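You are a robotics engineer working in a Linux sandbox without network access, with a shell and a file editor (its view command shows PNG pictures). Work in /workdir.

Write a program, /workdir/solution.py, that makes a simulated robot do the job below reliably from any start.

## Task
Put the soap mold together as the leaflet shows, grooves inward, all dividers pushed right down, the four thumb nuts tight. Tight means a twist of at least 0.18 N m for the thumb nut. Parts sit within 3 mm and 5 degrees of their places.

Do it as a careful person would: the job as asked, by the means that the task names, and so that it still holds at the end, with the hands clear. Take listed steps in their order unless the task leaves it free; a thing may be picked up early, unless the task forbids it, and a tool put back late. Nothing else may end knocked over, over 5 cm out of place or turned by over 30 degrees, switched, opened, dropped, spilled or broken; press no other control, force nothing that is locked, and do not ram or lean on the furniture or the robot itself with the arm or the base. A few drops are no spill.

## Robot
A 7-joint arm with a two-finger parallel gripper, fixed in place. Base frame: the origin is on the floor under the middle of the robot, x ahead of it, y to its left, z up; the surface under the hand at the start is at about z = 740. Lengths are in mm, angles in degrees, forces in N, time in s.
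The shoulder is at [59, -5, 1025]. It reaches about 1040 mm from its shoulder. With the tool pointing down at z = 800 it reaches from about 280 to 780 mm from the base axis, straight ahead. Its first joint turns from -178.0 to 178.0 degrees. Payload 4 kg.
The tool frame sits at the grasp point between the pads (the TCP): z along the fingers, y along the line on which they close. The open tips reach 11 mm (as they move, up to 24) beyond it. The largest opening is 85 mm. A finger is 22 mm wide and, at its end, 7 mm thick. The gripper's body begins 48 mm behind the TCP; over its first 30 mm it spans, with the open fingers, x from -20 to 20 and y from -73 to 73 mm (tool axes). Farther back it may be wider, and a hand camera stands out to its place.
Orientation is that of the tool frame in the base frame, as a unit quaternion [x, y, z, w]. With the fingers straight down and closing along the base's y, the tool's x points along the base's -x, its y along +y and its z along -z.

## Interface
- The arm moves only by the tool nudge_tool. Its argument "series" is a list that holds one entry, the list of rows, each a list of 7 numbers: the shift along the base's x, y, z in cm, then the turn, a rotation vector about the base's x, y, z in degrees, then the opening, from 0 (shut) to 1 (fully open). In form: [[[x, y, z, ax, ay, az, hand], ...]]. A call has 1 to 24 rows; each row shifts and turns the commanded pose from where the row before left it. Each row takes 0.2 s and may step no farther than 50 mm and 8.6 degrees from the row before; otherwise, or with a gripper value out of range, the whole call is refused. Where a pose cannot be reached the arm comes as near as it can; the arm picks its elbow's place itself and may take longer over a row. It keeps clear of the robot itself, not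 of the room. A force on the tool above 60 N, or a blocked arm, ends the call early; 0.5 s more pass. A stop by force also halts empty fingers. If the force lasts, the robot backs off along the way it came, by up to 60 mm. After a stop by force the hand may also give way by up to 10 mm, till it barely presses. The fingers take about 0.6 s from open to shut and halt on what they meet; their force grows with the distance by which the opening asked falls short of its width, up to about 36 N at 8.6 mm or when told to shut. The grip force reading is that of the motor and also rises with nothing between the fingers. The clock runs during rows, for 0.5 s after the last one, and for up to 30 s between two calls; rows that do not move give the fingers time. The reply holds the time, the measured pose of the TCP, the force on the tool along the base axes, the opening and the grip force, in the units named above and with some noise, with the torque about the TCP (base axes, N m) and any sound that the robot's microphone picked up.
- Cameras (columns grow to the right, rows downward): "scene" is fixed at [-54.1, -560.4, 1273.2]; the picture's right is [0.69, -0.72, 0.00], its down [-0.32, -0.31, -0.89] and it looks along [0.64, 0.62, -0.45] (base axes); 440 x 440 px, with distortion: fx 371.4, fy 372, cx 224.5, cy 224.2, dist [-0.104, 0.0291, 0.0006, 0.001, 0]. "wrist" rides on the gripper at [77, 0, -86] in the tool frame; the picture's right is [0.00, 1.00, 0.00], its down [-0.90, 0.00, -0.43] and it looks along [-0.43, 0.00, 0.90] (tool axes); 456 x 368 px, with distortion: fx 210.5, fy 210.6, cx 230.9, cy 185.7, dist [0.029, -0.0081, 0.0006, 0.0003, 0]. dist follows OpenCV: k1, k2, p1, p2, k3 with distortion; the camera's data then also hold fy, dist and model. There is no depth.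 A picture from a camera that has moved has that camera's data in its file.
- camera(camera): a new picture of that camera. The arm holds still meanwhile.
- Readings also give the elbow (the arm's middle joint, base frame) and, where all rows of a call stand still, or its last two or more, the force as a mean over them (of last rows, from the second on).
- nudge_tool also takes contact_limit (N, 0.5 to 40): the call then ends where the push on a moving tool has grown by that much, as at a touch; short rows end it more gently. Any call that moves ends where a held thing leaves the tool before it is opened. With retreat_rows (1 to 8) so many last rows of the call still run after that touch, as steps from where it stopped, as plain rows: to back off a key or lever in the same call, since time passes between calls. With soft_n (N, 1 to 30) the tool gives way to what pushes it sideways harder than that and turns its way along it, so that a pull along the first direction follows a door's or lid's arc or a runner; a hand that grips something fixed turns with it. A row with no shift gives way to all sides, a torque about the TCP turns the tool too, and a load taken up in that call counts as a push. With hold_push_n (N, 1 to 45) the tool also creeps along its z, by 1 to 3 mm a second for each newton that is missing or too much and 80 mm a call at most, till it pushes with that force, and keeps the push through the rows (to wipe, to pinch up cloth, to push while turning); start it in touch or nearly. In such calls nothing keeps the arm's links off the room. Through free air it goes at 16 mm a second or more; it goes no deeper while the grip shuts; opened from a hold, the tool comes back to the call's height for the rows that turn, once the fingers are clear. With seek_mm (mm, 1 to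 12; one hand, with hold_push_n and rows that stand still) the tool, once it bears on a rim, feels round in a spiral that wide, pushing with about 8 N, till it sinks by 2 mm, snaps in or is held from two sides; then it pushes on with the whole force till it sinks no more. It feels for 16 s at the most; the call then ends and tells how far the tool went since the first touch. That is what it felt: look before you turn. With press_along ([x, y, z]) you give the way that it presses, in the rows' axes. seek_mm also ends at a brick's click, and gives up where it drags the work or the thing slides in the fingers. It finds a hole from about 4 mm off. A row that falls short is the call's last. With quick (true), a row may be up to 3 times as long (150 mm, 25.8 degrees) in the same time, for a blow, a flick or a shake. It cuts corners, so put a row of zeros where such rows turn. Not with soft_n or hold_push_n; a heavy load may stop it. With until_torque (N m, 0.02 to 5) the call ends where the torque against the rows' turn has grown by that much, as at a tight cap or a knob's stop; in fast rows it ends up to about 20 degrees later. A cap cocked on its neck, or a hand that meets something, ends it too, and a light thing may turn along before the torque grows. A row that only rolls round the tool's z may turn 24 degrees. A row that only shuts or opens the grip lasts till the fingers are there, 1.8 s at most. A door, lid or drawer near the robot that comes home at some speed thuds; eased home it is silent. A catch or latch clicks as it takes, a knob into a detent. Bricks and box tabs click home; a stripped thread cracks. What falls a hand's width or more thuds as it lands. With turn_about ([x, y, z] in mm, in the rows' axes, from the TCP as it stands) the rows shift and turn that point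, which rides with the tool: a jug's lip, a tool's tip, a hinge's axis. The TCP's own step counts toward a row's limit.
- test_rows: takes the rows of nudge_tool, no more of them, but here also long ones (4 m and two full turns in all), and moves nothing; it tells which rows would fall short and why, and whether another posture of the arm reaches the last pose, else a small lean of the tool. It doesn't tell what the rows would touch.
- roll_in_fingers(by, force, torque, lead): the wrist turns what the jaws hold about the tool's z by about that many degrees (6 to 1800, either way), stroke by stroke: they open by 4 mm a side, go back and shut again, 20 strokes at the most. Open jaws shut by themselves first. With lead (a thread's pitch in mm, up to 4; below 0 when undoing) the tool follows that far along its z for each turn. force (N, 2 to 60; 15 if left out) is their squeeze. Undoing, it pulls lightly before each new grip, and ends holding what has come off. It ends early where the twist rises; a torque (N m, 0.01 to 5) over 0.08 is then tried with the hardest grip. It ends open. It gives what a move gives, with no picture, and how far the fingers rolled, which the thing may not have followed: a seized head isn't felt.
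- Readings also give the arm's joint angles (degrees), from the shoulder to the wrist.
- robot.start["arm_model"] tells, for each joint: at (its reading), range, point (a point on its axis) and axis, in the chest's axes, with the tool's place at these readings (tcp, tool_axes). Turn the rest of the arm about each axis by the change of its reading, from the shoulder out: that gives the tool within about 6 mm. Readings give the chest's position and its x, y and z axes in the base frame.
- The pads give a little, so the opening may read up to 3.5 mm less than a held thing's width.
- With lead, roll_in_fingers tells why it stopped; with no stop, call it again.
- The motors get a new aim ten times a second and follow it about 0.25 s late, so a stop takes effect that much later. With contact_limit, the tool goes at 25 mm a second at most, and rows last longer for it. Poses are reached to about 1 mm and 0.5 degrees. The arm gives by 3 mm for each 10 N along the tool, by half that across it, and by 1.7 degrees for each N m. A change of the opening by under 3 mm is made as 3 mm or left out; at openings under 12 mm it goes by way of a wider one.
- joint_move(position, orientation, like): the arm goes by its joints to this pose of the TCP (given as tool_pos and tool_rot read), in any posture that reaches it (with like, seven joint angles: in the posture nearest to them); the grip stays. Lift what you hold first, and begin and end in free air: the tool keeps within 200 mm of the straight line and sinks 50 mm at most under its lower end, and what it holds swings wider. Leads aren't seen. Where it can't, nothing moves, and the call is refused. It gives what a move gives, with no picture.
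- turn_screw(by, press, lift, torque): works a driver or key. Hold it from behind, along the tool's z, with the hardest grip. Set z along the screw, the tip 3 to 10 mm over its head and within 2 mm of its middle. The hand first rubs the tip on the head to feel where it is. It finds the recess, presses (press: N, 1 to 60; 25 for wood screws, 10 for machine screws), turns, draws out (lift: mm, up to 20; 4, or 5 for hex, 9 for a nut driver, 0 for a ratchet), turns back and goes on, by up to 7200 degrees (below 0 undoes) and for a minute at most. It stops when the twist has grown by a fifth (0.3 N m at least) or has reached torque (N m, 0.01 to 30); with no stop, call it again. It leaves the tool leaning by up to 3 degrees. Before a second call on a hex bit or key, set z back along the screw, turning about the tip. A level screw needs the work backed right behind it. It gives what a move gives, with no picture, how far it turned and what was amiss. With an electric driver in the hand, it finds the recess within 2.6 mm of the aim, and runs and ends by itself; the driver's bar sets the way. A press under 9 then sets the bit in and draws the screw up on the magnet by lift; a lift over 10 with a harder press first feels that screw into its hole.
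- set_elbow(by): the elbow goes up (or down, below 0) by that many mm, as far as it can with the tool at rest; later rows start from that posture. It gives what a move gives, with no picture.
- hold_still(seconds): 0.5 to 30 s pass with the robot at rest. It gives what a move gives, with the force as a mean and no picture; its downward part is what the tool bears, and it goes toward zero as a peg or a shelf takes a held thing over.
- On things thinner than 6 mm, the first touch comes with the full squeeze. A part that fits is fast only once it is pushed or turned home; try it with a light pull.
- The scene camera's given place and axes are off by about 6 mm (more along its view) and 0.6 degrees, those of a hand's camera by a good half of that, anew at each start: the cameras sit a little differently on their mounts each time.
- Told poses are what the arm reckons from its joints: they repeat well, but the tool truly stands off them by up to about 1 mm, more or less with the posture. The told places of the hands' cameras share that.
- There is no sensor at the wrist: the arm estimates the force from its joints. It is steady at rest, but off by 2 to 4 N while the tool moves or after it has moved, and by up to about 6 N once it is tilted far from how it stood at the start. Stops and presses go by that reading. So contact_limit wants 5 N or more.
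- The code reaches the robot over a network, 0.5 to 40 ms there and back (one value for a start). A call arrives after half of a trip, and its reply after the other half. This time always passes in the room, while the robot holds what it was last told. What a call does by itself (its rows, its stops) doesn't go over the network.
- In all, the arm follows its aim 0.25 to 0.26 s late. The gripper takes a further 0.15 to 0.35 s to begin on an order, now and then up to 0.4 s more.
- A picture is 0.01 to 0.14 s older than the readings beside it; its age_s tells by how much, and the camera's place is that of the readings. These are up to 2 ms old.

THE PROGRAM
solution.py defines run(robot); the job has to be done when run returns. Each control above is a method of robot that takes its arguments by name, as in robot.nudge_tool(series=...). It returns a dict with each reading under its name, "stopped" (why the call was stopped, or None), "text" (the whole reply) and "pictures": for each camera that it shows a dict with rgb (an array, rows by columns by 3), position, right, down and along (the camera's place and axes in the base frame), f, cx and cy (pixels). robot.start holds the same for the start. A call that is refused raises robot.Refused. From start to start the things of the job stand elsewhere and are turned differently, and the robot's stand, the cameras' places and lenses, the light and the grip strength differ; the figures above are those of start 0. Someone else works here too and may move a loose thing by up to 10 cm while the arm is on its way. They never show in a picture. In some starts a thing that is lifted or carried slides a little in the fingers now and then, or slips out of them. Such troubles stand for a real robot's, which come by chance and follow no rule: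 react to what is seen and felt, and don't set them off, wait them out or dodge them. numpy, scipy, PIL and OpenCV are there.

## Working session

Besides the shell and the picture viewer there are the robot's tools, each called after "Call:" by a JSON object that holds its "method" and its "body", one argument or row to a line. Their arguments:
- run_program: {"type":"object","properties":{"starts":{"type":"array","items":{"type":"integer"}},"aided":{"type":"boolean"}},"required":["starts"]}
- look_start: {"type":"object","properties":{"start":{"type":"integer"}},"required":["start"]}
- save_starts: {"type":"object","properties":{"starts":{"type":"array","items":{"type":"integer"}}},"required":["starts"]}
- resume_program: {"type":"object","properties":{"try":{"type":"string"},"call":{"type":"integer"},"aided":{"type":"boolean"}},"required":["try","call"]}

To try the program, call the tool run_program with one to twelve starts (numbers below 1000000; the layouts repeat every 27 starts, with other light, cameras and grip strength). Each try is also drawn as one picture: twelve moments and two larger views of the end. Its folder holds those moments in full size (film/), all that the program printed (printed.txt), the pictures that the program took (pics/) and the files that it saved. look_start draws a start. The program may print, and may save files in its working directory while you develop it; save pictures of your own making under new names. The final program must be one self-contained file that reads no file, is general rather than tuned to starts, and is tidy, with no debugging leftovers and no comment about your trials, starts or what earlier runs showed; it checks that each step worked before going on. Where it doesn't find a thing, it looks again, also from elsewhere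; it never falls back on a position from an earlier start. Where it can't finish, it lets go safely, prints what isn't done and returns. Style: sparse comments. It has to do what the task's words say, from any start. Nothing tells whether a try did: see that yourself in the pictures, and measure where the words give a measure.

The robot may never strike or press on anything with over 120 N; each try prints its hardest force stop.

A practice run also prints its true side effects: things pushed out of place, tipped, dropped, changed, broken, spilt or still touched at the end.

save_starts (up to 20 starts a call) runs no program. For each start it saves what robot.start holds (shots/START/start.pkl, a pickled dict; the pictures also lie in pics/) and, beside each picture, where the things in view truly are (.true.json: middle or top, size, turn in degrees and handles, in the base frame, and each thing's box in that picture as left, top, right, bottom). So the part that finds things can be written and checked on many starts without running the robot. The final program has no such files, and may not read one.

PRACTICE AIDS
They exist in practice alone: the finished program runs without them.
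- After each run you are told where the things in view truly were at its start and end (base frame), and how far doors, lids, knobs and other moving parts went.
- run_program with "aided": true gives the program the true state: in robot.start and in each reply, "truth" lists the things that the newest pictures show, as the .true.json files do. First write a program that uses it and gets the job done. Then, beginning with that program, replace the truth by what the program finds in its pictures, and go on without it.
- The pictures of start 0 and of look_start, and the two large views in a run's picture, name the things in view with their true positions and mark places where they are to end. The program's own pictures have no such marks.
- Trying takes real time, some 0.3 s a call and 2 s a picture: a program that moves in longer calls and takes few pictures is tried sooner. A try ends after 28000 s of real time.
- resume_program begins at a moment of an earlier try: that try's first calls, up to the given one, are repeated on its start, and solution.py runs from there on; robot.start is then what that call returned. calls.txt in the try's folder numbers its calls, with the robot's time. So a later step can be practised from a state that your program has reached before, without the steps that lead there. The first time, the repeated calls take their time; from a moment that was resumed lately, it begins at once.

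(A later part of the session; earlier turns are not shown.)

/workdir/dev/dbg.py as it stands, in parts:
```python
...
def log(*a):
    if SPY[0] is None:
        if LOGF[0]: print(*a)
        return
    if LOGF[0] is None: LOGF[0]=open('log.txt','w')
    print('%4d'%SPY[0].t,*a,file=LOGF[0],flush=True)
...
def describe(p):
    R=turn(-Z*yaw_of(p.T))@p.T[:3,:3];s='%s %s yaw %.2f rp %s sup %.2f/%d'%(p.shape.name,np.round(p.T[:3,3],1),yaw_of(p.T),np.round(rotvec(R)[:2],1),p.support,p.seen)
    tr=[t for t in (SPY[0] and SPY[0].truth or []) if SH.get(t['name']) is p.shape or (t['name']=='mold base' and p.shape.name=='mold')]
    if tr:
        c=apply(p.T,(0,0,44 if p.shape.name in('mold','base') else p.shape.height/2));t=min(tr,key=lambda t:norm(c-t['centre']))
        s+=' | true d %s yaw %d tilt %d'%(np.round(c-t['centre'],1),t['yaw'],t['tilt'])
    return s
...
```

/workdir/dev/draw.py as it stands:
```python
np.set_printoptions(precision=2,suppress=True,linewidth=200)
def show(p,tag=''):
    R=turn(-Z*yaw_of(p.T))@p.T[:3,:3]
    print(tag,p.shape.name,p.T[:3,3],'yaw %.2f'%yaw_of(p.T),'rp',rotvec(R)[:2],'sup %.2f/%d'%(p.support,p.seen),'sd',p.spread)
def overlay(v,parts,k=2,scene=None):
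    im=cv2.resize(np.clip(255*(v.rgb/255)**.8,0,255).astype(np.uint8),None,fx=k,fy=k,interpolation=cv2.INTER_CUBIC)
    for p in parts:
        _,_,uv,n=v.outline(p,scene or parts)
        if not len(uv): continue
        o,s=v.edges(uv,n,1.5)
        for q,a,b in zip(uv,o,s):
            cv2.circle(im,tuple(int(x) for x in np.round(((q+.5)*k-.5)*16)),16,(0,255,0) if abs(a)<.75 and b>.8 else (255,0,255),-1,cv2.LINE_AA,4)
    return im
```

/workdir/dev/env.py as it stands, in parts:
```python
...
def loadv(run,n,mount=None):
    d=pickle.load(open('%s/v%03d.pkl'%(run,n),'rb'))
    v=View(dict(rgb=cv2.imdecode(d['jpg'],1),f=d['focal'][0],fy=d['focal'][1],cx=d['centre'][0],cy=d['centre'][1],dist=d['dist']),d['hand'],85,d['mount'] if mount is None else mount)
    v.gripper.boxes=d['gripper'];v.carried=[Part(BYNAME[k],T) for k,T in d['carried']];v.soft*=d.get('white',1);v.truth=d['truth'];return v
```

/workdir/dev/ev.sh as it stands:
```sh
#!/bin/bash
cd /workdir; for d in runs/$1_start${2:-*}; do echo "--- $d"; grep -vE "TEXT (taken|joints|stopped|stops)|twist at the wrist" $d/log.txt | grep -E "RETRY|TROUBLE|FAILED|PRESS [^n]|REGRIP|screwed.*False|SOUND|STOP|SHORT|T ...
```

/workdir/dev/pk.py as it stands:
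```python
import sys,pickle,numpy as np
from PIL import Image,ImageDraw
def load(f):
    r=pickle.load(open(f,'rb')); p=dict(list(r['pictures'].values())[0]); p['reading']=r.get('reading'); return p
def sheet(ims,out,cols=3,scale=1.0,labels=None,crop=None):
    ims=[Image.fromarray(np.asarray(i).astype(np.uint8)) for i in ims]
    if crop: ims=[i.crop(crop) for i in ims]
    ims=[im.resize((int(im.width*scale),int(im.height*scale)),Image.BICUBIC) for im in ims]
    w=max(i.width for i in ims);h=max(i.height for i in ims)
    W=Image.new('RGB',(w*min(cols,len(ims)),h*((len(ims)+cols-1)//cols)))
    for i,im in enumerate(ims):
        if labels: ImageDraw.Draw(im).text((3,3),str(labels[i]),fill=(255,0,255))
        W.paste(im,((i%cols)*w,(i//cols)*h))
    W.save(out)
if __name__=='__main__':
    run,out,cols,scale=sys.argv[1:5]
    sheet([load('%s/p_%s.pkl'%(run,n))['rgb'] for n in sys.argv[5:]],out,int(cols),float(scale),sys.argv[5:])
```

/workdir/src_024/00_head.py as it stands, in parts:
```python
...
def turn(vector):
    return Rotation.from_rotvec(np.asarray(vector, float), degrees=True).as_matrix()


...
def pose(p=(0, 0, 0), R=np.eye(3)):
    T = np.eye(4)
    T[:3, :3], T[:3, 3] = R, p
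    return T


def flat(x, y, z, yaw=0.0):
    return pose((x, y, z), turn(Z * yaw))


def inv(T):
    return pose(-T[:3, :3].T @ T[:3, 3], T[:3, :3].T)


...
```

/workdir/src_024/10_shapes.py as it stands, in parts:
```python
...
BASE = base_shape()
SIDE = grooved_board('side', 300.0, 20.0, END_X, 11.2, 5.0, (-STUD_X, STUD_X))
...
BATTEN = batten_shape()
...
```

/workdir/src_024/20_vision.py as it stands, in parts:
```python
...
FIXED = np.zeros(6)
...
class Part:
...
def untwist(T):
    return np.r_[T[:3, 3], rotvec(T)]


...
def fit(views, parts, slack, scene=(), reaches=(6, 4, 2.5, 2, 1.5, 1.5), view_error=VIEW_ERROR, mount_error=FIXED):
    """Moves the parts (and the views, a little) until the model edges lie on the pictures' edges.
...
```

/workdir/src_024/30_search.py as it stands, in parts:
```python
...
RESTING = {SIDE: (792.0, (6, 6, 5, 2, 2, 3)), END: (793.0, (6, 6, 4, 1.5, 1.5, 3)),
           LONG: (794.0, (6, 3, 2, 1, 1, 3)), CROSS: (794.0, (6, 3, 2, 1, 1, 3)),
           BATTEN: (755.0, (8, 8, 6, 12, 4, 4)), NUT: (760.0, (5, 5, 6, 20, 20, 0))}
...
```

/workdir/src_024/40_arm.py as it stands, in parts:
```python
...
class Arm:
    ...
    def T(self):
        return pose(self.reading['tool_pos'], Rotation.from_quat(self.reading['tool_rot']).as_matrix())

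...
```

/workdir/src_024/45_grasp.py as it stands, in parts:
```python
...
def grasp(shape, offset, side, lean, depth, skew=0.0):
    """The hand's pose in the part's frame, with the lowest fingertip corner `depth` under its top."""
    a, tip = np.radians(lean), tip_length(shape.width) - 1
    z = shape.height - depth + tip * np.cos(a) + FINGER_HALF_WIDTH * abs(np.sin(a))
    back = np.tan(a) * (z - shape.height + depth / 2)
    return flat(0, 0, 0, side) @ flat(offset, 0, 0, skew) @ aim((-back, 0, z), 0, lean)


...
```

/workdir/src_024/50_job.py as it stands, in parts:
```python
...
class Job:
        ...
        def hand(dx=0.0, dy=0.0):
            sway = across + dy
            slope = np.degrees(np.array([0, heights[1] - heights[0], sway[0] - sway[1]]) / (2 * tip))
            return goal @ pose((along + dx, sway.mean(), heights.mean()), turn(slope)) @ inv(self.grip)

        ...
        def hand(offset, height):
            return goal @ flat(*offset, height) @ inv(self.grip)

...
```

```bash
cd /workdir; grep -vE "TEXT (taken|joints)" runs/024_start28/log.txt | grep -vE "cand|loose" | cut -c1-170 | sed -n '131,260p' | grep -v "feel 70" | head -60; cat dev/vw.py; grep -E "base|loose" runs/024_start23/log.txt | head -24 | cut -c1-120
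```

```text
 338       view 36 call 186
 338    FAILED None mine [643.88  93.56 858.48]
 343       view 37 call 189
 344       view 38 call 191
 344   track mold [550.8  96.  749. ] yaw -89.83 rp [-0. -0.] sup 0.85/1024 moved [ 0.38 -0.29 -0.03 -0.02 -0.02  0.1 ]
 344    base base [550.7  96.2 748.9] yaw -89.90 rp [-0. -0.] sup 0.81/522
 344    high 1.3/0.93
 348       view 39 call 193
 348    true None mine [642.75 108.84 903.12]
 348   stayed mold [548.1  96.3 748.9] yaw -89.88 rp [-0. -0.] sup 0.94/231 moved [-0.16 -2.62 -0.04 -0.02 -0.03  0.02]
 352       view 40 call 196
 352    FAILED None mine [642.45 109.49 849.32]
 357    TEXT heard: thud, thud, thud, thud
 357    LAG [ 0.58  1.56 -2.69  0.66  0.42 -0.87]
 359       view 41 call 201
 360    LAG [ 2.86 -4.3   2.71 -1.9  -0.75  1.78]
 362       view 42 call 205
 362   track mold [550.3  95.9 749. ] yaw -90.14 rp [0. 0.] sup 0.05/1018 moved [ 0.28 -0.41  0.    0.    0.   -0.24]
 362   track mold [763.8 -46.6 749.1] yaw -90.61 rp [ 0. -0.] sup 0.20/555 moved [143.15 212.84   0.1    0.02  -0.    -0.71]
 365       view 43 call 207
 367    LAG [-5.35  6.07 -3.59  2.71  1.11 -2.87]
 369       view 44 call 211
 369   track mold [551.6  89.5 748.9] yaw -89.78 rp [ 0. -0.] sup 0.09/745 moved [ 6.66  0.82 -0.    0.   -0.    0.12]
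 369   track mold [788.8 101.7 749.3] yaw -88.65 rp [-0. -0.] sup 0.35/659 moved [ -5.13 238.11   0.38  -0.02  -0.     1.25]
 372    LAG [ 1.48 -2.23  1.51 -1.19 -0.31  0.64]
 374       view 45 call 215
 375       view 46 call 217
 375   track mold [552.9  94.1 748.9] yaw -90.52 rp [0. 0.] sup 0.08/903 moved [ 2.1   2.12 -0.01  0.    0.   -0.62]
 375   track mold [ 769.7 -134.3  749. ] yaw -89.90 rp [-0.  0.] sup 0.32/476 moved [230.83 218.52   0.04  -0.     0.01   0.  ]
 375 RETRY the mold is not in sight 
 375 === seat 1 side call 217 [-30.3, 19.6, -54.9, 84.2, 19.3, 75.1, -21.1]
 380    TEXT heard: thud, thud, thud
 383    TEXT heard: thud
 383   laid down [600.4 346.5 791.6] err [0.14 0.32 4.97] [ 0.11  0.07 -0.16] F [0.5, -0.6, 0.5] [0.03, 0.14, 0.28] w 19.9 31.8 stopped in row 11: the force on the tool c
 391       view 47 call 226
 393       view 48 call 228
 393   track mold [550.5  96.1 749. ] yaw -90.22 rp [0. 0.] sup 0.05/955 moved [ 0.13 -0.19  0.    0.    0.   -0.32]
 393   track mold [741.9 -82.5 748.5] yaw -89.82 rp [ 0. -0.] sup 0.26/538 moved [178.98 190.87  -0.44   0.01  -0.03   0.08]
 395       view 49 call 230
 397       view 50 call 232
 397   track mold [551.7  96.3 749. ] yaw -88.88 rp [ 0. -0.] sup 0.07/814 moved [-0.11  0.95  0.    0.   -0.    1.02]
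 397   track mold [561.9 412.4 749.6] yaw -179.96 rp [-0. -0.] sup 0.31/392 moved [-316.22   11.69    0.7    -0.01    0.01  -90.06]
 400       view 51 call 234
 401       view 52 call 236
 401   track mold [549.9  97.  748.9] yaw -89.83 rp [-0.  0.] sup 0.07/846 moved [-0.82 -0.81 -0.   -0.    0.    0.07]
 401   track mold [755.2 167.4 750.2] yaw -89.83 rp [-0.  0.] sup 0.36/971 moved [-70.86 204.63   1.27  -0.     0.04   0.06]
 401 RETRY the mold is not in sight 
 401 === seat 1 side call 236 [-51.1, 0.1, -60.7, 120.1, 4.2, 34.7, -8.1]
 407       view 53 call 240
 409       view 54 call 242
 409   track mold [550.4  95.3 749. ] yaw -89.83 rp [0. 0.] sup 0.04/955 moved [ 0.91 -0.31  0.    0.    0.    0.07]
 409   track mold [521.2 205.  748.9] yaw -179.93 rp [ 0. -0.] sup 0.22/672 moved [-108.81  -29.34   -0.      0.     -0.06  -90.03]
 412       view 55 call 244
 414       view 56 call 246
 414   track mold [551.8  96.2 749. ] yaw -89.01 rp [ 0. -0.] sup 0.06/817 moved [ 0.01  1.02  0.    0.   -0.    0.89]
 414   track mold [523.5 227.1 748.9] yaw 179.99 rp [ 0. -0.] sup 0.24/751 moved [-131.    -27.     -0.     -0.01   -0.04  -90.11]
 417       view 57 call 248
 418       view 58 call 250
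 418   track mold [548.8  96.5 748.9] yaw -90.35 rp [0. 0.] sup 0.08/853 moved [-0.34 -1.89  0.    0.    0.   -0.45]
 418   track mold [790.4 103.7 749.3] yaw -83.63 rp [-0. -0.] sup 0.33/912 moved [ -7.1  239.63   0.31  -0.02  -0.     6.27]
import sys,pickle,cv2,glob
sys.path.insert(0,'/workdir/dev')
from pk import sheet
# vw.py cols scale run:n,n,n ...
ims=[];lab=[]
for a in sys.argv[3:]:
    r,ns=a.split(':');r=glob.glob('/workdir/runs/*'+r)[0]
    for n in ns.split(','): ims.append(cv2.imdecode(pickle.load(open('%s/v%03d.pkl'%(r,int(n)),'rb'))['jpg'],1));lab.append(r.split('/')[-1]+' '+n)
sheet(ims,'/workdir/v/a.png',int(sys.argv[1]),float(sys.argv[2]),lab)
   9     cand base [604.3 152.8 747.3] yaw -89.84 rp [0.8 0. ] sup 0.91/412
   9     cand base [604.1 180.9 747.8] yaw -89.86 rp [0.2 0.4] sup 0.56/412
   9     cand base [604.3 128.2 749.2] yaw -89.83 rp [-0.2  0.2] sup 0.51/421
  27 base base [607.  155.4 749. ] yaw -89.92 rp [0. 0.] sup 0.73/2158 mount [-2.68 -4.5  -2.2  -0.29 -0.08 -0.04]
  42   loose end [567.1 512.9 750.9] yaw 0.14 rp [ 0.8 -0.1] sup 0.73/607
  42   loose end [567.1 467.2 750.8] yaw -179.81 rp [0.1 0.1] sup 0.64/918
  42   loose long divider [572.5 -83.3 749.6] yaw 0.12 rp [-0.  0.] sup 0.75/862
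  42   loose long divider [572.4 -45.5 749.3] yaw -0.03 rp [-0.9 -0.3] sup 0.69/1067
  42   loose cross divider [ 572.8 -197.3  748.8] yaw 0.19 rp [0.9 0.1] sup 0.83/574
  42   loose cross divider [ 572.9 -121.4  749.4] yaw 0.15 rp [ 0.  -0.1] sup 0.80/579
  42   loose cross divider [ 573.  -159.9  749.1] yaw 0.17 rp [-0.3 -0. ] sup 0.76/668
  42   loose side [567.3 412.6 750. ] yaw 0.08 rp [0.9 0.4] sup 0.70/1597
  42   loose side [568.  357.  749.3] yaw -179.95 rp [-0.3 -0.1] sup 0.63/1681
  42   loose batten [ 560.6 -284.9  748.1] yaw 20.20 rp [0.3 0.3] sup 0.90/588
  42   loose batten [600.8 570.4 744.1] yaw 176.17 rp [-3.2  0.7] sup 0.57/693
  42   loose nut [469.4 172.6 749.2] yaw 0.00 rp [0.1 0. ] sup 0.68/586
  42   loose nut [433.4  68.  748.9] yaw 0.00 rp [-0. -0.] sup 0.71/453
  42   loose nut [446.7 120.1 748.9] yaw 0.00 rp [0. 0.] sup 0.59/521
  42   loose nut [387.4 192.6 739.9] yaw 0.00 rp [-0. -0.] sup 0.45/373
  69    base base [605.2 156.  749. ] yaw -89.86 rp [-0.  0.] sup 0.68/742
  85    base base [605.4 156.2 749. ] yaw -89.89 rp [-0.  0.] sup 0.67/744
 104    base base [605.3 156.3 749. ] yaw -89.81 rp [-0.  0.] sup 0.67/738
 123    base base [605.6 156.3 749.1] yaw -89.82 rp [ 0. -0.] sup 0.69/740
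 139    base base [605.3 156.2 749. ] yaw -89.82 rp [-0.  0.] sup 0.67/739
```

```bash
cd /workdir; python3 dev/vw.py 3 1 024_start28:24,25,26,27,28,31,32,35,36
```

```text
(no output)
```

View /workdir/v/a.png

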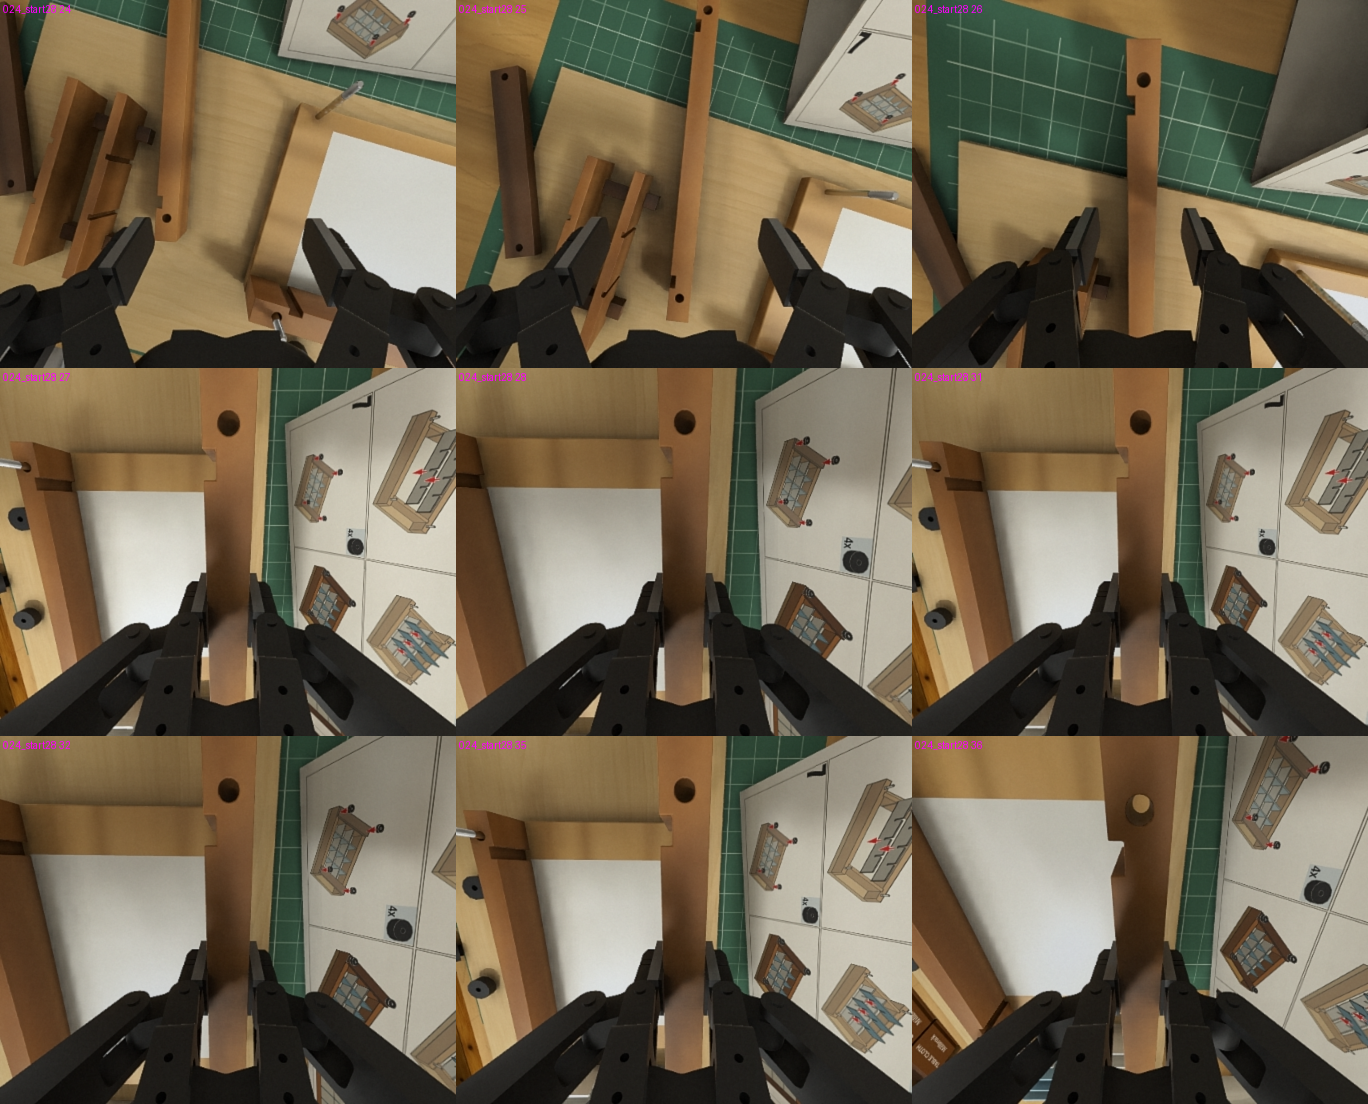

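```bash
cd /workdir; cat dev/env.py; cat > /tmp/a.py <<'EOF'
exec(open('/workdir/dev/env.py').read())
vs=[loadv('024_start28',n) for n in (24,25,26)]
for dx in range(-32,33,8):
    p=Part(SIDE,flat(641.8,367.4,749,12.76)@flat(dx,0,0))
    fit(vs[:2],[p],RESTING[SIDE][1],[],(4,2.5,1.5,1.5),FIXED); print(dx,describe(p))
h=loadv('024_start28',27)
G=grasp(SIDE,35,0,10,32)
for dx in range(-24,25,6):
    p=Part(SIDE,h.hand@inv(G)@flat(dx,0,0))
    fit([h],[p],(6,0.3,2,0.3,2,0.3),[],(6,4,2.5,1.5,1.5),FIXED); print('hand',dx,untwist(inv(h.hand@inv(G))@p.T),p.support,p.seen)
EOF
python3 /tmp/a.py; python3 dev/vw.py 4 0.75 024_start23:1,2,3,4,5,6,7,17
```

```text
import glob,sys,os,json
os.chdir('/workdir');sys.path.insert(0,'dev')
for f in sorted(glob.glob(''+os.environ.get('SRC','src')+'/[0-8]*.py'))+['dev/dbg.py','dev/draw.py']: exec(compile(open(f).read(),f,'exec'))
from pk import sheet
from PIL import Image
BYNAME={s.name:s for s in (BASE,SIDE,END,LONG,CROSS,BATTEN,NUT)}
def loadv(run,n,mount=None):
    d=pickle.load(open('%s/v%03d.pkl'%(run,n),'rb'))
    v=View(dict(rgb=cv2.imdecode(d['jpg'],1),f=d['focal'][0],fy=d['focal'][1],cx=d['centre'][0],cy=d['centre'][1],dist=d['dist']),d['hand'],85,d['mount'] if mount is None else mount)
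    v.gripper.boxes=d['gripper'];v.carried=[Part(BYNAME[k],T) for k,T in d['carried']];v.soft*=d.get('white',1);v.truth=d['truth'];return vTraceback (most recent call last):
  File "/tmp/a.py", line 2, in <module>
    vs=[loadv('024_start28',n) for n in (24,25,26)]
        ~~~~~^^^^^^^^^^^^^^^^^
  File "<string>", line 8, in loadv
FileNotFoundError: [Errno 2] No such file or directory: '024_start28/v024.pkl'
```

View /workdir/v/a.png

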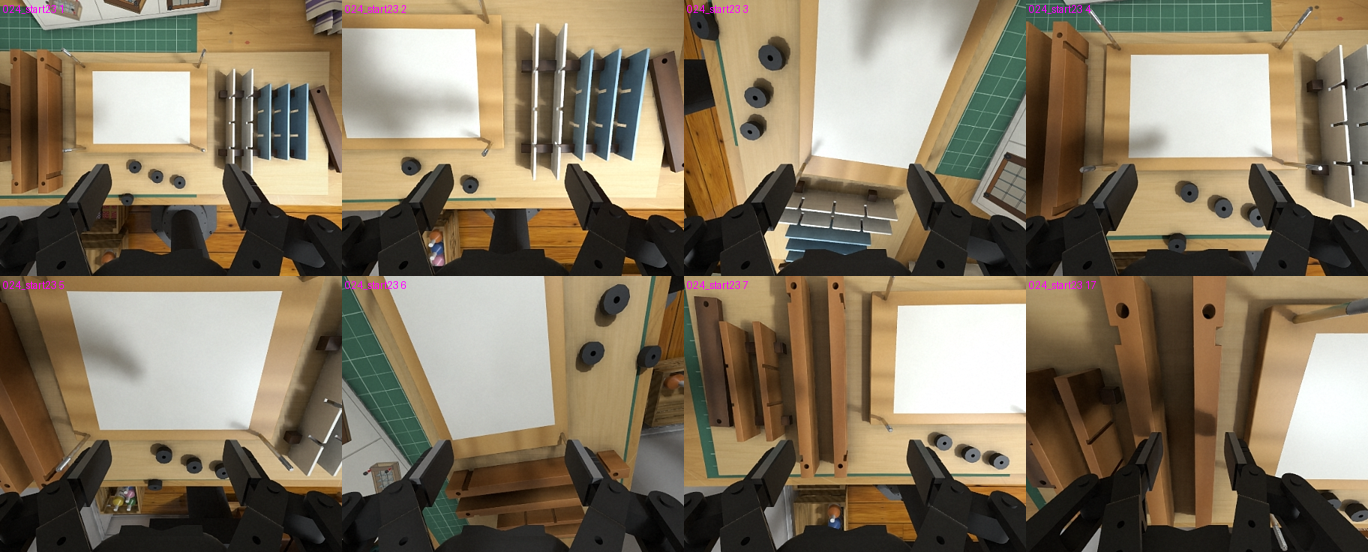

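```bash
cd /workdir; sed -i "s/loadv('024/loadv('runs\/024/g" /tmp/a.py; python3 /tmp/a.py; cat > /tmp/b.py <<'EOF'
exec(open('/workdir/dev/env.py').read())
for s in (23,28):
  for n in range(1,8):
    v=loadv('runs/024_start%d'%s,n); c=(604,152) if s==23 else (550,96)
    ps=[Part(BASE,flat(c[0]+dx,c[1]+dy,749,-90)) for dx in (-12,0,12) for dy in (-12,0,12)]
    for p in ps: fit([v],[p],(10,10,6,.5,.5,3),view_error=FIXED,reaches=(10,7,4,2,1.5))
    print(s,n,describe(max(ps,key=lambda p:p.support)),'| centre start',describe(ps[4]))
EOF
python3 /tmp/b.py
```

```text
-32 side [608.5 360.  748.9] yaw 12.82 rp [0.1 0.2] sup 0.57/325
-24 side [619.9 362.6 748.9] yaw 12.81 rp [0.1 0.3] sup 0.57/323
-16 side [626.5 364.2 748.8] yaw 12.81 rp [0.1 0.3] sup 0.64/325
-8 side [631.2 365.2 749.2] yaw 12.82 rp [0.1 0.1] sup 0.94/326
0 side [641.5 367.5 748.8] yaw 12.81 rp [0.1 0.2] sup 0.61/326
8 side [648.3 369.2 748.7] yaw 12.80 rp [0.2 0.3] sup 0.57/321
16 side [656.5 371.  748.7] yaw 12.81 rp [0.1 0.2] sup 0.61/312
24 side [666.2 373.2 748.6] yaw 12.81 rp [0.1 0.3] sup 0.56/312
32 side [671.5 374.4 748.5] yaw 12.80 rp [0.2 0.3] sup 0.57/303
hand -24 [-21.04   0.02  -0.98  -0.02  -1.95   0.09] 0.4635647148249921 70
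hand -18 [-18.44   0.05  -0.78  -0.04  -1.82   0.08] 0.3775951701004726 72
hand -12 [-10.13   0.03  -0.46  -0.04  -1.75   0.09] 0.8605556262419484 64
hand -6 [-4.87  0.09 -0.17 -0.06 -1.61  0.04] 0.41067675018926625 69
hand 0 [ 0.99  0.08 -0.06 -0.06 -1.71  0.05] 0.3869989462634907 70
hand 6 [ 1.61  0.07  0.16 -0.05 -1.6   0.06] 0.37086563070982453 62
hand 12 [10.65  0.1   0.16 -0.08 -1.66  0.03] 0.5231013301446223 44
hand 18 [17.32  0.09 -0.18 -0.07 -2.29  0.05] 0.6743799732046722 38
hand 24 [23.3   0.08 -0.03 -0.06 -2.37  0.07] 0.7193386380849838 38
23 1 base [604.2 152.9 746.9] yaw -89.88 rp [0.2 0.1] sup 0.93/412 | centre start base [604.2 152.9 746.9] yaw -89.88 rp [0.2 0.1] sup 0.93/412
23 2 base [603.5 153.4 747.3] yaw -89.92 rp [0.  0.4] sup 0.92/257 | centre start base [603.5 153.4 747.4] yaw -89.95 rp [0.1 0.4] sup 0.91/257
23 3 base [594.4 147.7 745.6] yaw -89.91 rp [-0.1  0.8] sup 0.79/245 | centre start base [599.  159.6 765. ] yaw -89.08 rp [0.9 1.6] sup 0.48/222
23 4 base [603.6 152.  748.5] yaw -89.97 rp [ 0.3 -0.2] sup 0.83/407 | centre start base [603.6 152.  748.5] yaw -89.97 rp [ 0.3 -0.2] sup 0.83/407
23 5 base [603.2 152.2 747.4] yaw -89.86 rp [ 0.5 -0.1] sup 0.80/307 | centre start base [603.2 152.2 747.4] yaw -89.86 rp [ 0.5 -0.1] sup 0.80/307
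23 6 base [604.4 144.  746.3] yaw -89.95 rp [ 0.  -1.3] sup 0.75/240 | centre start base [604.4 144.  746.3] yaw -89.95 rp [ 0.1 -1.3] sup 0.75/240
23 7 base [604.8 151.6 745. ] yaw -89.96 rp [0.  0.4] sup 0.67/251 | centre start base [604.8 151.6 745. ] yaw -89.96 rp [0.  0.4] sup 0.67/251
28 1 base [553.4  98.  746.6] yaw -90.44 rp [-0.2  0.3] sup 0.92/374 | centre start base [553.4  98.  746.6] yaw -90.44 rp [-0.2  0.3] sup 0.92/374
28 2 base [554.9  97.5 746.3] yaw -90.47 rp [0.  0.6] sup 0.89/263 | centre start base [554.9  97.5 746.3] yaw -90.47 rp [0.  0.6] sup 0.89/263
28 3 base [548.8  95.5 745.4] yaw -90.56 rp [0.2 0.7] sup 0.81/240 | centre start base [548.8  95.5 745.4] yaw -90.56 rp [0.2 0.7] sup 0.81/240
28 4 base [553.   97.2 747.4] yaw -90.58 rp [ 0.2 -0.3] sup 0.82/407 | centre start base [553.   97.2 747.4] yaw -90.58 rp [ 0.2 -0.3] sup 0.82/407
28 5 base [551.8  98.  747.4] yaw -90.45 rp [ 0.2 -0. ] sup 0.70/307 | centre start base [551.8  98.  747.4] yaw -90.44 rp [ 0.2 -0.1] sup 0.66/306
28 6 base [551.1  94.5 745.8] yaw -90.52 rp [ 0.  -1.3] sup 0.79/241 | centre start base [551.1  94.5 745.8] yaw -90.52 rp [ 0.  -1.3] sup 0.79/241
28 7 base [551.6  96.2 745.4] yaw -90.50 rp [ 0.1 -0.2] sup 0.80/248 | centre start base [551.6  96.2 745.4] yaw -90.50 rp [ 0.1 -0.2] sup 0.80/248
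```

```bash
cd /workdir; grep -vE "TEXT (taken|joints)" runs/024_start34/log.txt | grep -vE "cand|loose|feel|view " | cut -c1-190 | sed -n '/=== seat 6/,$p' | grep -vE "track|base base|high" | head -48; grep -h "^ *[0-9]* base base" runs/0{17,19,21,24}_start*/log.txt | awk '{for(i=1;i<=NF;i++) if($i=="sup") printf "%s ", $(i+1); print substr($0,index($0,"mount"))}' | sort | uniq | cut -c1-60 | head -60 | column -c 200
```

```text
 609 === seat 6 cross divider call 406 [18.7, 20.2, 1.5, 122.5, 15.9, 13.2, -24.4]
 614   near cross divider [613.7 -80.6 748.1] yaw -0.22 rp [0.3 0.5] sup 0.82/274
 614   level cross divider [614.2 -80.7 748.9] yaw -0.14 rp [0. 0.] sup 0.79/274 0.3
 614   plan [ 0.    0.   36.16  0.    0.    0.  ] 20.0
 617   above cross divider [614.  -80.8 748.5] yaw -0.05 rp [-0.  -0.1] sup 0.90/61
 617   found cross divider [614.  -80.8 748.5] yaw -0.11 rp [ 0. -0.] sup 0.80/336
 621   gripped [613.5 -80.3 785. ] err [-0.47  0.48  0.31] [ 0.07 -0.1   0.34] F [-0.7, -0.4, -0.2] [0.43, 0.01, 0.02] w 4.0 19.4 
 625    STOP stopped in row 9: the held thing left the tool; the commanded pose is now the measured one
 625    TEXT heard: thud
 625 RETRY a part slipped out of the fingers 
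 625 === seat 6 cross divider call 417 [8.0, 40.0, -11.1, 74.0, 8.0, 66.8, -19.9]
 637     fallen cross divider [569.7 188.8 795.4] yaw 92.47 rp [ 86.  -16.2] sup 0.35/496 0.00
 637   DROPPED [598.3 133.4 915. ]
 670     fallen cross divider [606.1  35.  749.7] yaw 177.21 rp [12.5 -0.1] sup 0.79/447 0.78
 694   near cross divider [605.7  34.7 748.4] yaw 177.28 rp [13.  -0.1] sup 0.81/267
 694   level cross divider [605.8  34.7 747.9] yaw 177.25 rp [13. -0.] sup 0.82/266 5
 694   READY cross divider [605.8  34.7 747.9] yaw 177.25 rp [13. -0.] sup 0.82/266 None False
 694 RETRY the cross divider lies where the fingers cannot get at it 
 694 === seat 6 cross divider call 453 [-8.0, 20.8, -10.2, 126.7, 26.6, 8.4, -25.8]
 705   near cross divider [606.2  34.3 746.8] yaw 177.25 rp [13.1  0.2] sup 0.80/267
 705   level cross divider [606.2  34.3 747.2] yaw 177.26 rp [13.1  0.2] sup 0.79/262 5
 705   READY cross divider [606.2  34.3 747.2] yaw 177.26 rp [13.1  0.2] sup 0.79/262 None False
 705 RETRY the cross divider lies where the fingers cannot get at it 
 705 === seat 6 cross divider call 463 [-8.1, 20.7, -10.3, 126.9, 27.3, 8.3, -26.3]
 716   near cross divider [605.8  34.6 748.4] yaw 177.25 rp [13.  -0.2] sup 0.78/269
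 716   level cross divider [605.9  34.6 747.7] yaw 177.23 rp [13.  -0.1] sup 0.79/267 5
 716   READY cross divider [605.9  34.6 747.7] yaw 177.23 rp [13.  -0.1] sup 0.79/267 None False
 716 RETRY the cross divider lies where the fingers cannot get at it 
 716 === seat 6 cross divider call 473 [-10.3, 20.9, -12.9, 126.4, 29.8, 9.4, -28.7]
 728   near cross divider [605.2  34.4 748.7] yaw 177.30 rp [13.  -0.1] sup 0.78/268
 728   level cross divider [605.4  34.4 748.1] yaw 177.27 rp [13.1  0.1] sup 0.79/267 5
 728   READY cross divider [605.4  34.4 748.1] yaw 177.27 rp [13.1  0.1] sup 0.79/267 None False
 728 RETRY the cross divider lies where the fingers cannot get at it 
 728 === seat 6 cross divider call 483 [-10.6, 21.0, -13.2, 126.5, 30.9, 9.3, -29.8]
 739   near cross divider [605.8  34.8 749.1] yaw 177.29 rp [12.9  0. ] sup 0.83/271
 739   level cross divider [605.9  34.8 748.2] yaw 177.25 rp [13.   0.3] sup 0.82/267 5
 739   READY cross divider [605.9  34.8 748.2] yaw 177.25 rp [13.   0.3] sup 0.82/267 None False
 739 RETRY the cross divider lies where the fingers cannot get at it 
 739 === seat 6 cross divider call 493 [-12.5, 21.2, -15.4, 126.6, 34.7, 9.4, -33.4]
 750   near cross divider [605.6  34.8 750.5] yaw 177.29 rp [12.5 -0.3] sup 0.79/267
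 750   level cross divider [605.8  34.6 748.3] yaw 177.20 rp [13. -0.] sup 0.80/267 5
 750   READY cross divider [605.8  34.6 748.3] yaw 177.20 rp [13. -0.] sup 0.80/267 None False
 750 RETRY the cross divider lies where the fingers cannot get at it 
 750 === seat 6 cross divider call 503 [-12.4, 21.3, -15.7, 126.4, 36.1, 9.8, -35.0]
 761   near cross divider [606.4  34.7 751.6] yaw 177.33 rp [12.8  0.7] sup 0.67/275
 761   level cross divider [605.8  34.8 748.2] yaw 177.28 rp [13.   0.3] sup 0.82/266 5
 761   READY cross divider [605.8  34.8 748.2] yaw 177.28 rp [13.   0.3] sup 0.82/266 None False
 761 RETRY the cross divider lies where the fingers cannot get at it bash: column: command not found
```

```bash
cd /workdir; N=8 W=110 dev/ev.sh 024 '{24,25,26,27,29,30,31,32,33}' 2>/dev/null | head -5; for s in 24 25 26 27 29 30 31 32 33; do N=7 W=110 dev/ev.sh 024 $s; done | grep -v READY
```

```text
--- runs/024_start{24,25,26,27,29,30,31,32,33}
--- runs/024_start24
 361 PRESS end [0.6 0.6]
 632 LAG [ 1.25 -0.96 -2.6 0.12 0.07 0. ]
 635 LAG [-1.39 -0.6 -3.1 -0.33 0.55 0.1 ]
--- runs/024_start25
 198 STOP stopped in row 4: the held thing left the tool; the commanded pose is now the measured one
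 198 RETRY a part slipped out of the fingers 
 211 DROPPED [566.7 423.6 914.3] end [569.6 428.1 748.3] yaw -179.92 rp [ 0.2 -0.2] sup 0.69/565
 253 STOP stopped in row 6: the held thing left the tool; the commanded pose is now the measured one
 253 TEXT heard: thud
 253 RETRY a part slipped out of the fingers 
 265 DROPPED [580.1 366.6 915.9] end [570.9 428.3 749.5] yaw -179.95 rp [-0.6 -0.2] sup 0.90/608
--- runs/024_start26
 305 FAILED None mine [626.33 225.43 793.11]
 324 REGRIP 10.0
 670 LAG [-0.31 -0.79 -2.9 -0.13 -0.06 -0.01]
 683 RETRY the fingers did not get hold of the batten 
--- runs/024_start27
 70 STOP stopped in row 4: the held thing left the tool; the commanded pose is now the measured one
 70 RETRY a part slipped out of the fingers 
 84 DROPPED [649.2 342.8 829.6] side [616.2 342.4 749.8] yaw -179.26 rp [ 0.2 -0.2] sup 0.92/770
1049 STOP stopped in row 4: the held thing left the tool; the commanded pose is now the measured one
--- runs/024_start29
 396 FAILED None mine [612.7 88.32 825.29]
 588 LAG [ 0.62 -0.75 -3.04 -0.22 0.28 -0.07]
 718 RETRY the fingers did not get hold of the nut 
--- runs/024_start30
 592 LAG [-0.47 -0.52 -3.06 -0.27 0.1 -0.49]
--- runs/024_start31
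 292 STOP stopped in row 4: the held thing left the tool; the commanded pose is now the measured one
 292 RETRY a part slipped out of the fingers 
 306 DROPPED [516.5 -5.2 829.8] long divider [515.8 -4.1 750.5] yaw 0.06 rp [-0.3 -0.1] sup 0.88/760
 421 STOP stopped in row 4: the held thing left the tool; the commanded pose is now the measured one
 421 RETRY a part slipped out of the fingers 
 435 DROPPED [515.4 -79.9 830. ] cross divider [514.3 -83.6 750.4] yaw 0.15 rp [-1.6 -0. ] sup 0.74/533
 558 STOP stopped in row 4: the held thing left the tool; the commanded pose is now the measured one
--- runs/024_start32
1443 RETRY the fingers did not get hold of the nut 
--- runs/024_start33
 318 STOP stopped in row 4: the held thing left the tool; the commanded pose is now the measured one
 318 RETRY a part slipped out of the fingers 
 334 DROPPED [619.4 502.9 833.5] end [628.9 503.5 749. ] yaw -179.98 rp [-0.2 -0.3] sup 0.87/480
```

```bash
cd /workdir; grep -h " base base.*mount" runs/0{17,19,21,24}_start*/log.txt | sed -E 's/.*sup ([0-9.]+)\/[0-9]+ mount/\1/; s/ +/ /g' | sort -u | cut -c1-28 | paste - - - - - | head -14; grep -n "view" runs/024_start34/log.txt | awk '$2>=680 && $2<=696' | head; python3 dev/vw.py 2 1.3 024_start34:$(grep "view" runs/024_start34/log.txt | awk '$1>=690 && $1<=694 {printf "%s,",$3}' | sed 's/,$//')
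```

```text
 22 base base [558.5 189.2 7	 22 base base [622.7 55.5 74	 22 base base [650.3 95.1 74	 22 base base [700.6 96. 749	 23 base base [550.4 96.2 74
 23 base base [600.2 46. 749	 23 base base [600.5 146.3 7	 23 base base [600.5 45.9 74	 23 base base [618.9 122.3 7	 23 base base [701.7 145.6 7
 23 base base [711.7 102.1 7	 24 base base [551.1 179.9 7	 24 base base [551.1 180. 74	 24 base base [600.2 96.4 74	 24 base base [600.6 95.5 74
 24 base base [658.3 50.2 74	 24 base base [659.3 193.4 7	 24 base base [704.9 110.1 7	 25 base base [558.3 189.4 7	 25 base base [644.7 93.3 74
 25 base base [649.7 195.7 7	 25 base base [654. 131.6 74	 25 base base [696.6 91.3 74	 26 base base [550.6 96.3 74	 26 base base [650.7 95.7 74
 26 base base [711.6 102.2 7	 27 base base [550.3 95.8 74	 27 base base [551.2 180. 74	 27 base base [654.2 131.9 7	 27 base base [659. 194. 748
0.63 [-4.28 1.9 -0.74 0.24 -	0.69 [-2.81 1.22 0.64 0.04 -	0.70 [ 0.55 0.39 3.52 -0.14 	0.70 [-1.29 -3.64 -1.3 0.08 	0.73 [-2.68 -4.5 -2.2 -0.29 
0.74 [ 2.68 0.18 5.99 0.03 -	0.75 [ 1.61 -1.39 -7.46 -0.0	0.75 [-1.37 -0.24 -5.49 -0.2	0.76 [ 2.08 -0.09 1.11 -0.17	0.76 [-2.45 -0.2 0.33 -0.07 
0.79 [ 1.37 1.7 -2.52 -0.24 	0.82 [ 3.61 1.83 -0.34 -0.07			
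396: 692       view 95 call 451
397: 694       view 96 call 453
```

View /workdir/v/a.png

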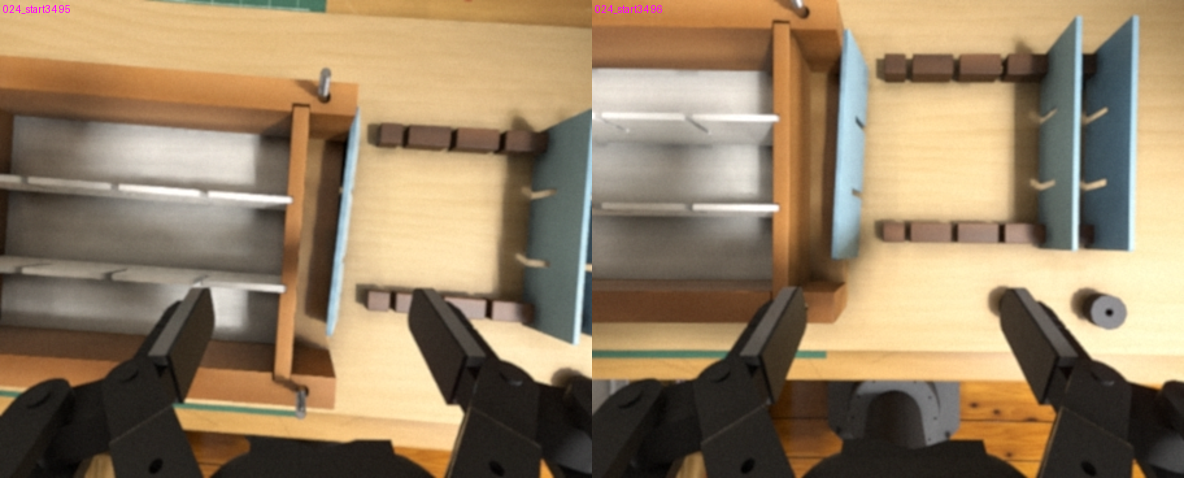

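```bash
cd /workdir; python3 dev/vw.py 4 0.75 024_start28:36,37,38,39,40,41,42,43; grep -E "feel 70" runs/024_start28/log.txt | tail -3 | cut -c1-120; sed -n '185,203p' runs/024_start28/calls.txt | cut -c1-220
```

```text
 333     feel 70.0 0 -6.0 [-0.93 -3.48] lag [2.43 0.4 ] F [-1.1 -1.2  0.6]
 337     feel 70.0 0 -3.3 [-3.48 -0.93] lag [ 0.53 -0.39] F [ 0.5  0.  -2.4]
 338     feel 70.0 0 -6.0 [-3.48 -0.93] lag [ 2.4  -0.12] F [-0.6 -0.2  0.7]
185 338.4 s nudge_tool
186 338.5 s camera
187 340.0 s nudge_tool
188 343.4 s nudge_tool
189 343.4 s camera
190 344.9 s nudge_tool
191 345.0 s camera
192 348.8 s nudge_tool
193 348.8 s camera
194 349.7 s nudge_tool
195 352.4 s nudge_tool
196 352.5 s camera
197 354.2 s nudge_tool
198 357.6 s nudge_tool
199 358.7 s nudge_tool
200 359.5 s nudge_tool
201 359.5 s camera
202 360.9 s nudge_tool
203 362.0 s nudge_tool
```

View /workdir/v/a.png

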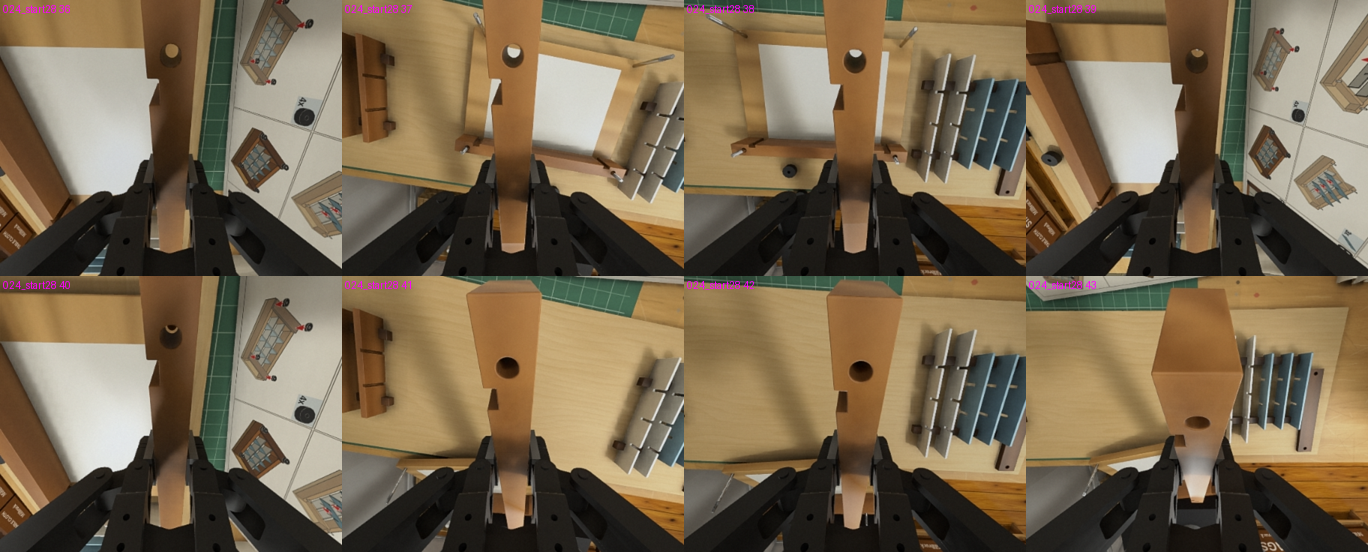

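```bash
cd /workdir; cat > /tmp/c.py <<'EOF'
exec(open('/workdir/dev/env.py').read())
import re
def held_fit(view):
    c=view.carried[0];view.carried=[];shape=c.shape;hand=inv(c.T)@view.hand
    z=shape.height-min(16,shape.height/2);pin=hand[:3,3]+hand[:3,2]*(z-hand[2,3])/hand[2,2]
    tries=[]
    for a,dx in product((0,-6,6,-12,12,-18,18),(0,-8,8,-16,16)):
        p=Part(shape,c.T@pose(pin,turn(Y*a))@pose(-pin)@flat(dx,0,0))
        fit([view],[p],(6,0.3,3,0.3,4,0.3),[],(7,4,2.5,1.5),FIXED);tries.append(p)
    m=lambda p:p.support*np.sqrt(min(1,p.seen/tries[0].seen)) if tries[0].seen else 0
    b=max(tries,key=m);d=untwist(inv(c.T)@b.T);d0=untwist(inv(c.T)@tries[0].T)
    return '%s first %.2f/%d (%.1f %.1f %.1f) best %.2f/%d (%.1f %.1f %.1f)'%(shape.name,tries[0].support,tries[0].seen,d0[0],d0[2],d0[4],b.support,b.seen,d[0],d[2],d[4])
for n in (27,28,35,36,39,40): print(28,n,held_fit(loadv('runs/024_start28',n)))
for s in (24,25,26,27,29,30,31,32,33):
    L=open('runs/024_start%d/log.txt'%s).read().split('\n');k=0
    for a,b in zip(L,L[1:]):
        if 'true None' in b:
            v=loadv('runs/024_start%d'%s,int(a.split()[2]))
            if v.carried[0].shape in(SIDE,BATTEN): print(s,held_fit(v))
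EOF
time python3 /tmp/c.py
```

```text
28 27 side first 0.36/71 (1.2 -0.6 -2.4) best 0.89/74 (-9.9 -1.2 -2.5)
28 28 side first 0.39/71 (1.1 -0.2 -0.7) best 0.88/75 (-10.2 -0.3 -0.5)
28 35 side first 0.40/72 (1.1 -0.3 -0.9) best 0.91/77 (-10.3 -0.2 -0.6)
28 36 side first 0.39/58 (1.8 1.1 -0.9) best 0.84/67 (-14.3 1.6 -0.7)
28 39 side first 0.31/63 (0.9 -0.0 -2.7) best 0.82/65 (-13.6 -1.4 -3.4)
28 40 side first 0.33/62 (2.0 -0.1 -3.1) best 0.79/65 (-13.6 -1.5 -3.4)
24 side first 0.89/70 (0.5 0.2 0.0) best 0.89/70 (0.5 0.2 0.0)
24 side first 0.82/65 (0.1 0.2 -0.2) best 0.86/62 (0.2 -0.7 -0.7)
24 batten first 0.95/65 (1.0 1.2 0.8) best 0.95/65 (1.0 1.2 0.8)
24 batten first 0.83/63 (0.6 -1.1 1.1) best 0.85/63 (0.6 -0.8 0.8)
25 side first 0.74/81 (-0.0 -1.3 0.7) best 0.74/81 (-0.0 -1.3 0.7)
25 side first 0.87/86 (-0.5 1.0 0.2) best 0.87/86 (-0.5 1.0 0.2)
25 batten first 0.90/63 (0.1 3.7 1.5) best 0.90/63 (0.1 3.7 1.5)
25 batten first 0.78/63 (0.1 -1.6 0.1) best 0.82/63 (0.1 -1.0 0.6)
26 side first 0.92/75 (-0.2 0.2 0.4) best 0.92/75 (-0.3 0.1 0.4)
26 side first 0.81/74 (0.9 -3.0 -3.0) best 0.81/74 (0.9 -3.0 -3.0)
26 batten first 0.92/65 (0.6 -1.6 -1.5) best 0.92/65 (0.6 -1.6 -1.5)
26 batten first 0.83/52 (0.6 0.0 0.9) best 0.85/52 (0.6 -0.3 0.6)
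27 side first 0.89/87 (-0.2 0.1 0.1) best 0.89/87 (-0.2 0.1 0.1)
27 side first 0.88/83 (-0.0 1.1 0.1) best 0.88/83 (-0.0 1.1 0.1)
27 batten first 0.92/65 (1.1 1.7 1.6) best 0.93/65 (1.4 1.9 1.9)
27 batten first 0.74/63 (0.0 -0.9 0.1) best 0.75/63 (0.0 -0.5 0.4)
29 side first 0.96/64 (0.3 0.0 0.3) best 1.00/65 (0.3 0.1 0.2)
29 side first 0.89/69 (0.4 -0.2 -0.3) best 0.89/69 (0.4 -0.2 -0.3)
29 batten first 0.97/63 (0.1 1.2 0.6) best 0.97/63 (0.1 1.2 0.6)
29 batten first 0.97/36 (-0.2 -0.5 -1.5) best 0.97/36 (-0.2 -0.5 -1.5)
30 side first 0.91/60 (-0.2 -0.3 0.8) best 0.91/60 (-0.2 -0.3 0.8)
30 side first 0.97/75 (-1.5 0.4 -0.1) best 0.97/75 (-1.5 0.4 -0.1)
30 batten first 0.97/77 (1.3 2.0 1.4) best 0.97/77 (1.3 2.0 1.4)
30 batten first 0.83/54 (-0.1 -0.7 -0.3) best 0.86/54 (-0.1 -0.7 -0.2)
31 side first 0.85/74 (0.5 0.4 0.2) best 0.85/74 (0.2 -0.2 0.6)
31 side first 0.87/75 (0.2 0.4 -0.4) best 0.88/75 (0.3 0.3 -0.4)
31 batten first 0.80/79 (-0.6 -1.6 0.3) best 0.86/80 (-1.3 -3.1 0.1)
31 batten first 0.82/54 (-0.5 -1.1 0.6) best 0.82/54 (-0.5 -1.1 0.6)
32 side first 0.87/87 (0.4 0.3 0.3) best 0.87/87 (0.4 0.3 0.3)
32 side first 0.85/86 (-0.1 0.2 -0.2) best 0.92/86 (-0.1 0.5 0.0)
32 batten first 0.79/63 (-0.5 -0.2 0.1) best 0.85/63 (-0.7 0.7 -1.8)
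32 batten first 0.82/63 (0.2 -0.5 0.8) best 0.83/63 (0.2 -0.6 0.7)
33 side first 0.88/68 (-0.3 -1.3 0.6) best 0.90/68 (-0.0 -0.7 0.2)
33 side first 0.95/68 (0.6 -2.4 -1.6) best 0.98/68 (-0.2 -0.4 -0.5)
33 batten first 0.96/63 (-0.5 1.8 1.0) best 0.97/63 (-0.6 1.7 0.8)
33 batten first 0.85/52 (-0.1 -0.4 -0.0) best 0.85/52 (-0.1 -0.4 -0.0)
real	0m13.926s
user	0m13.986s
sys	0m0.108s
```

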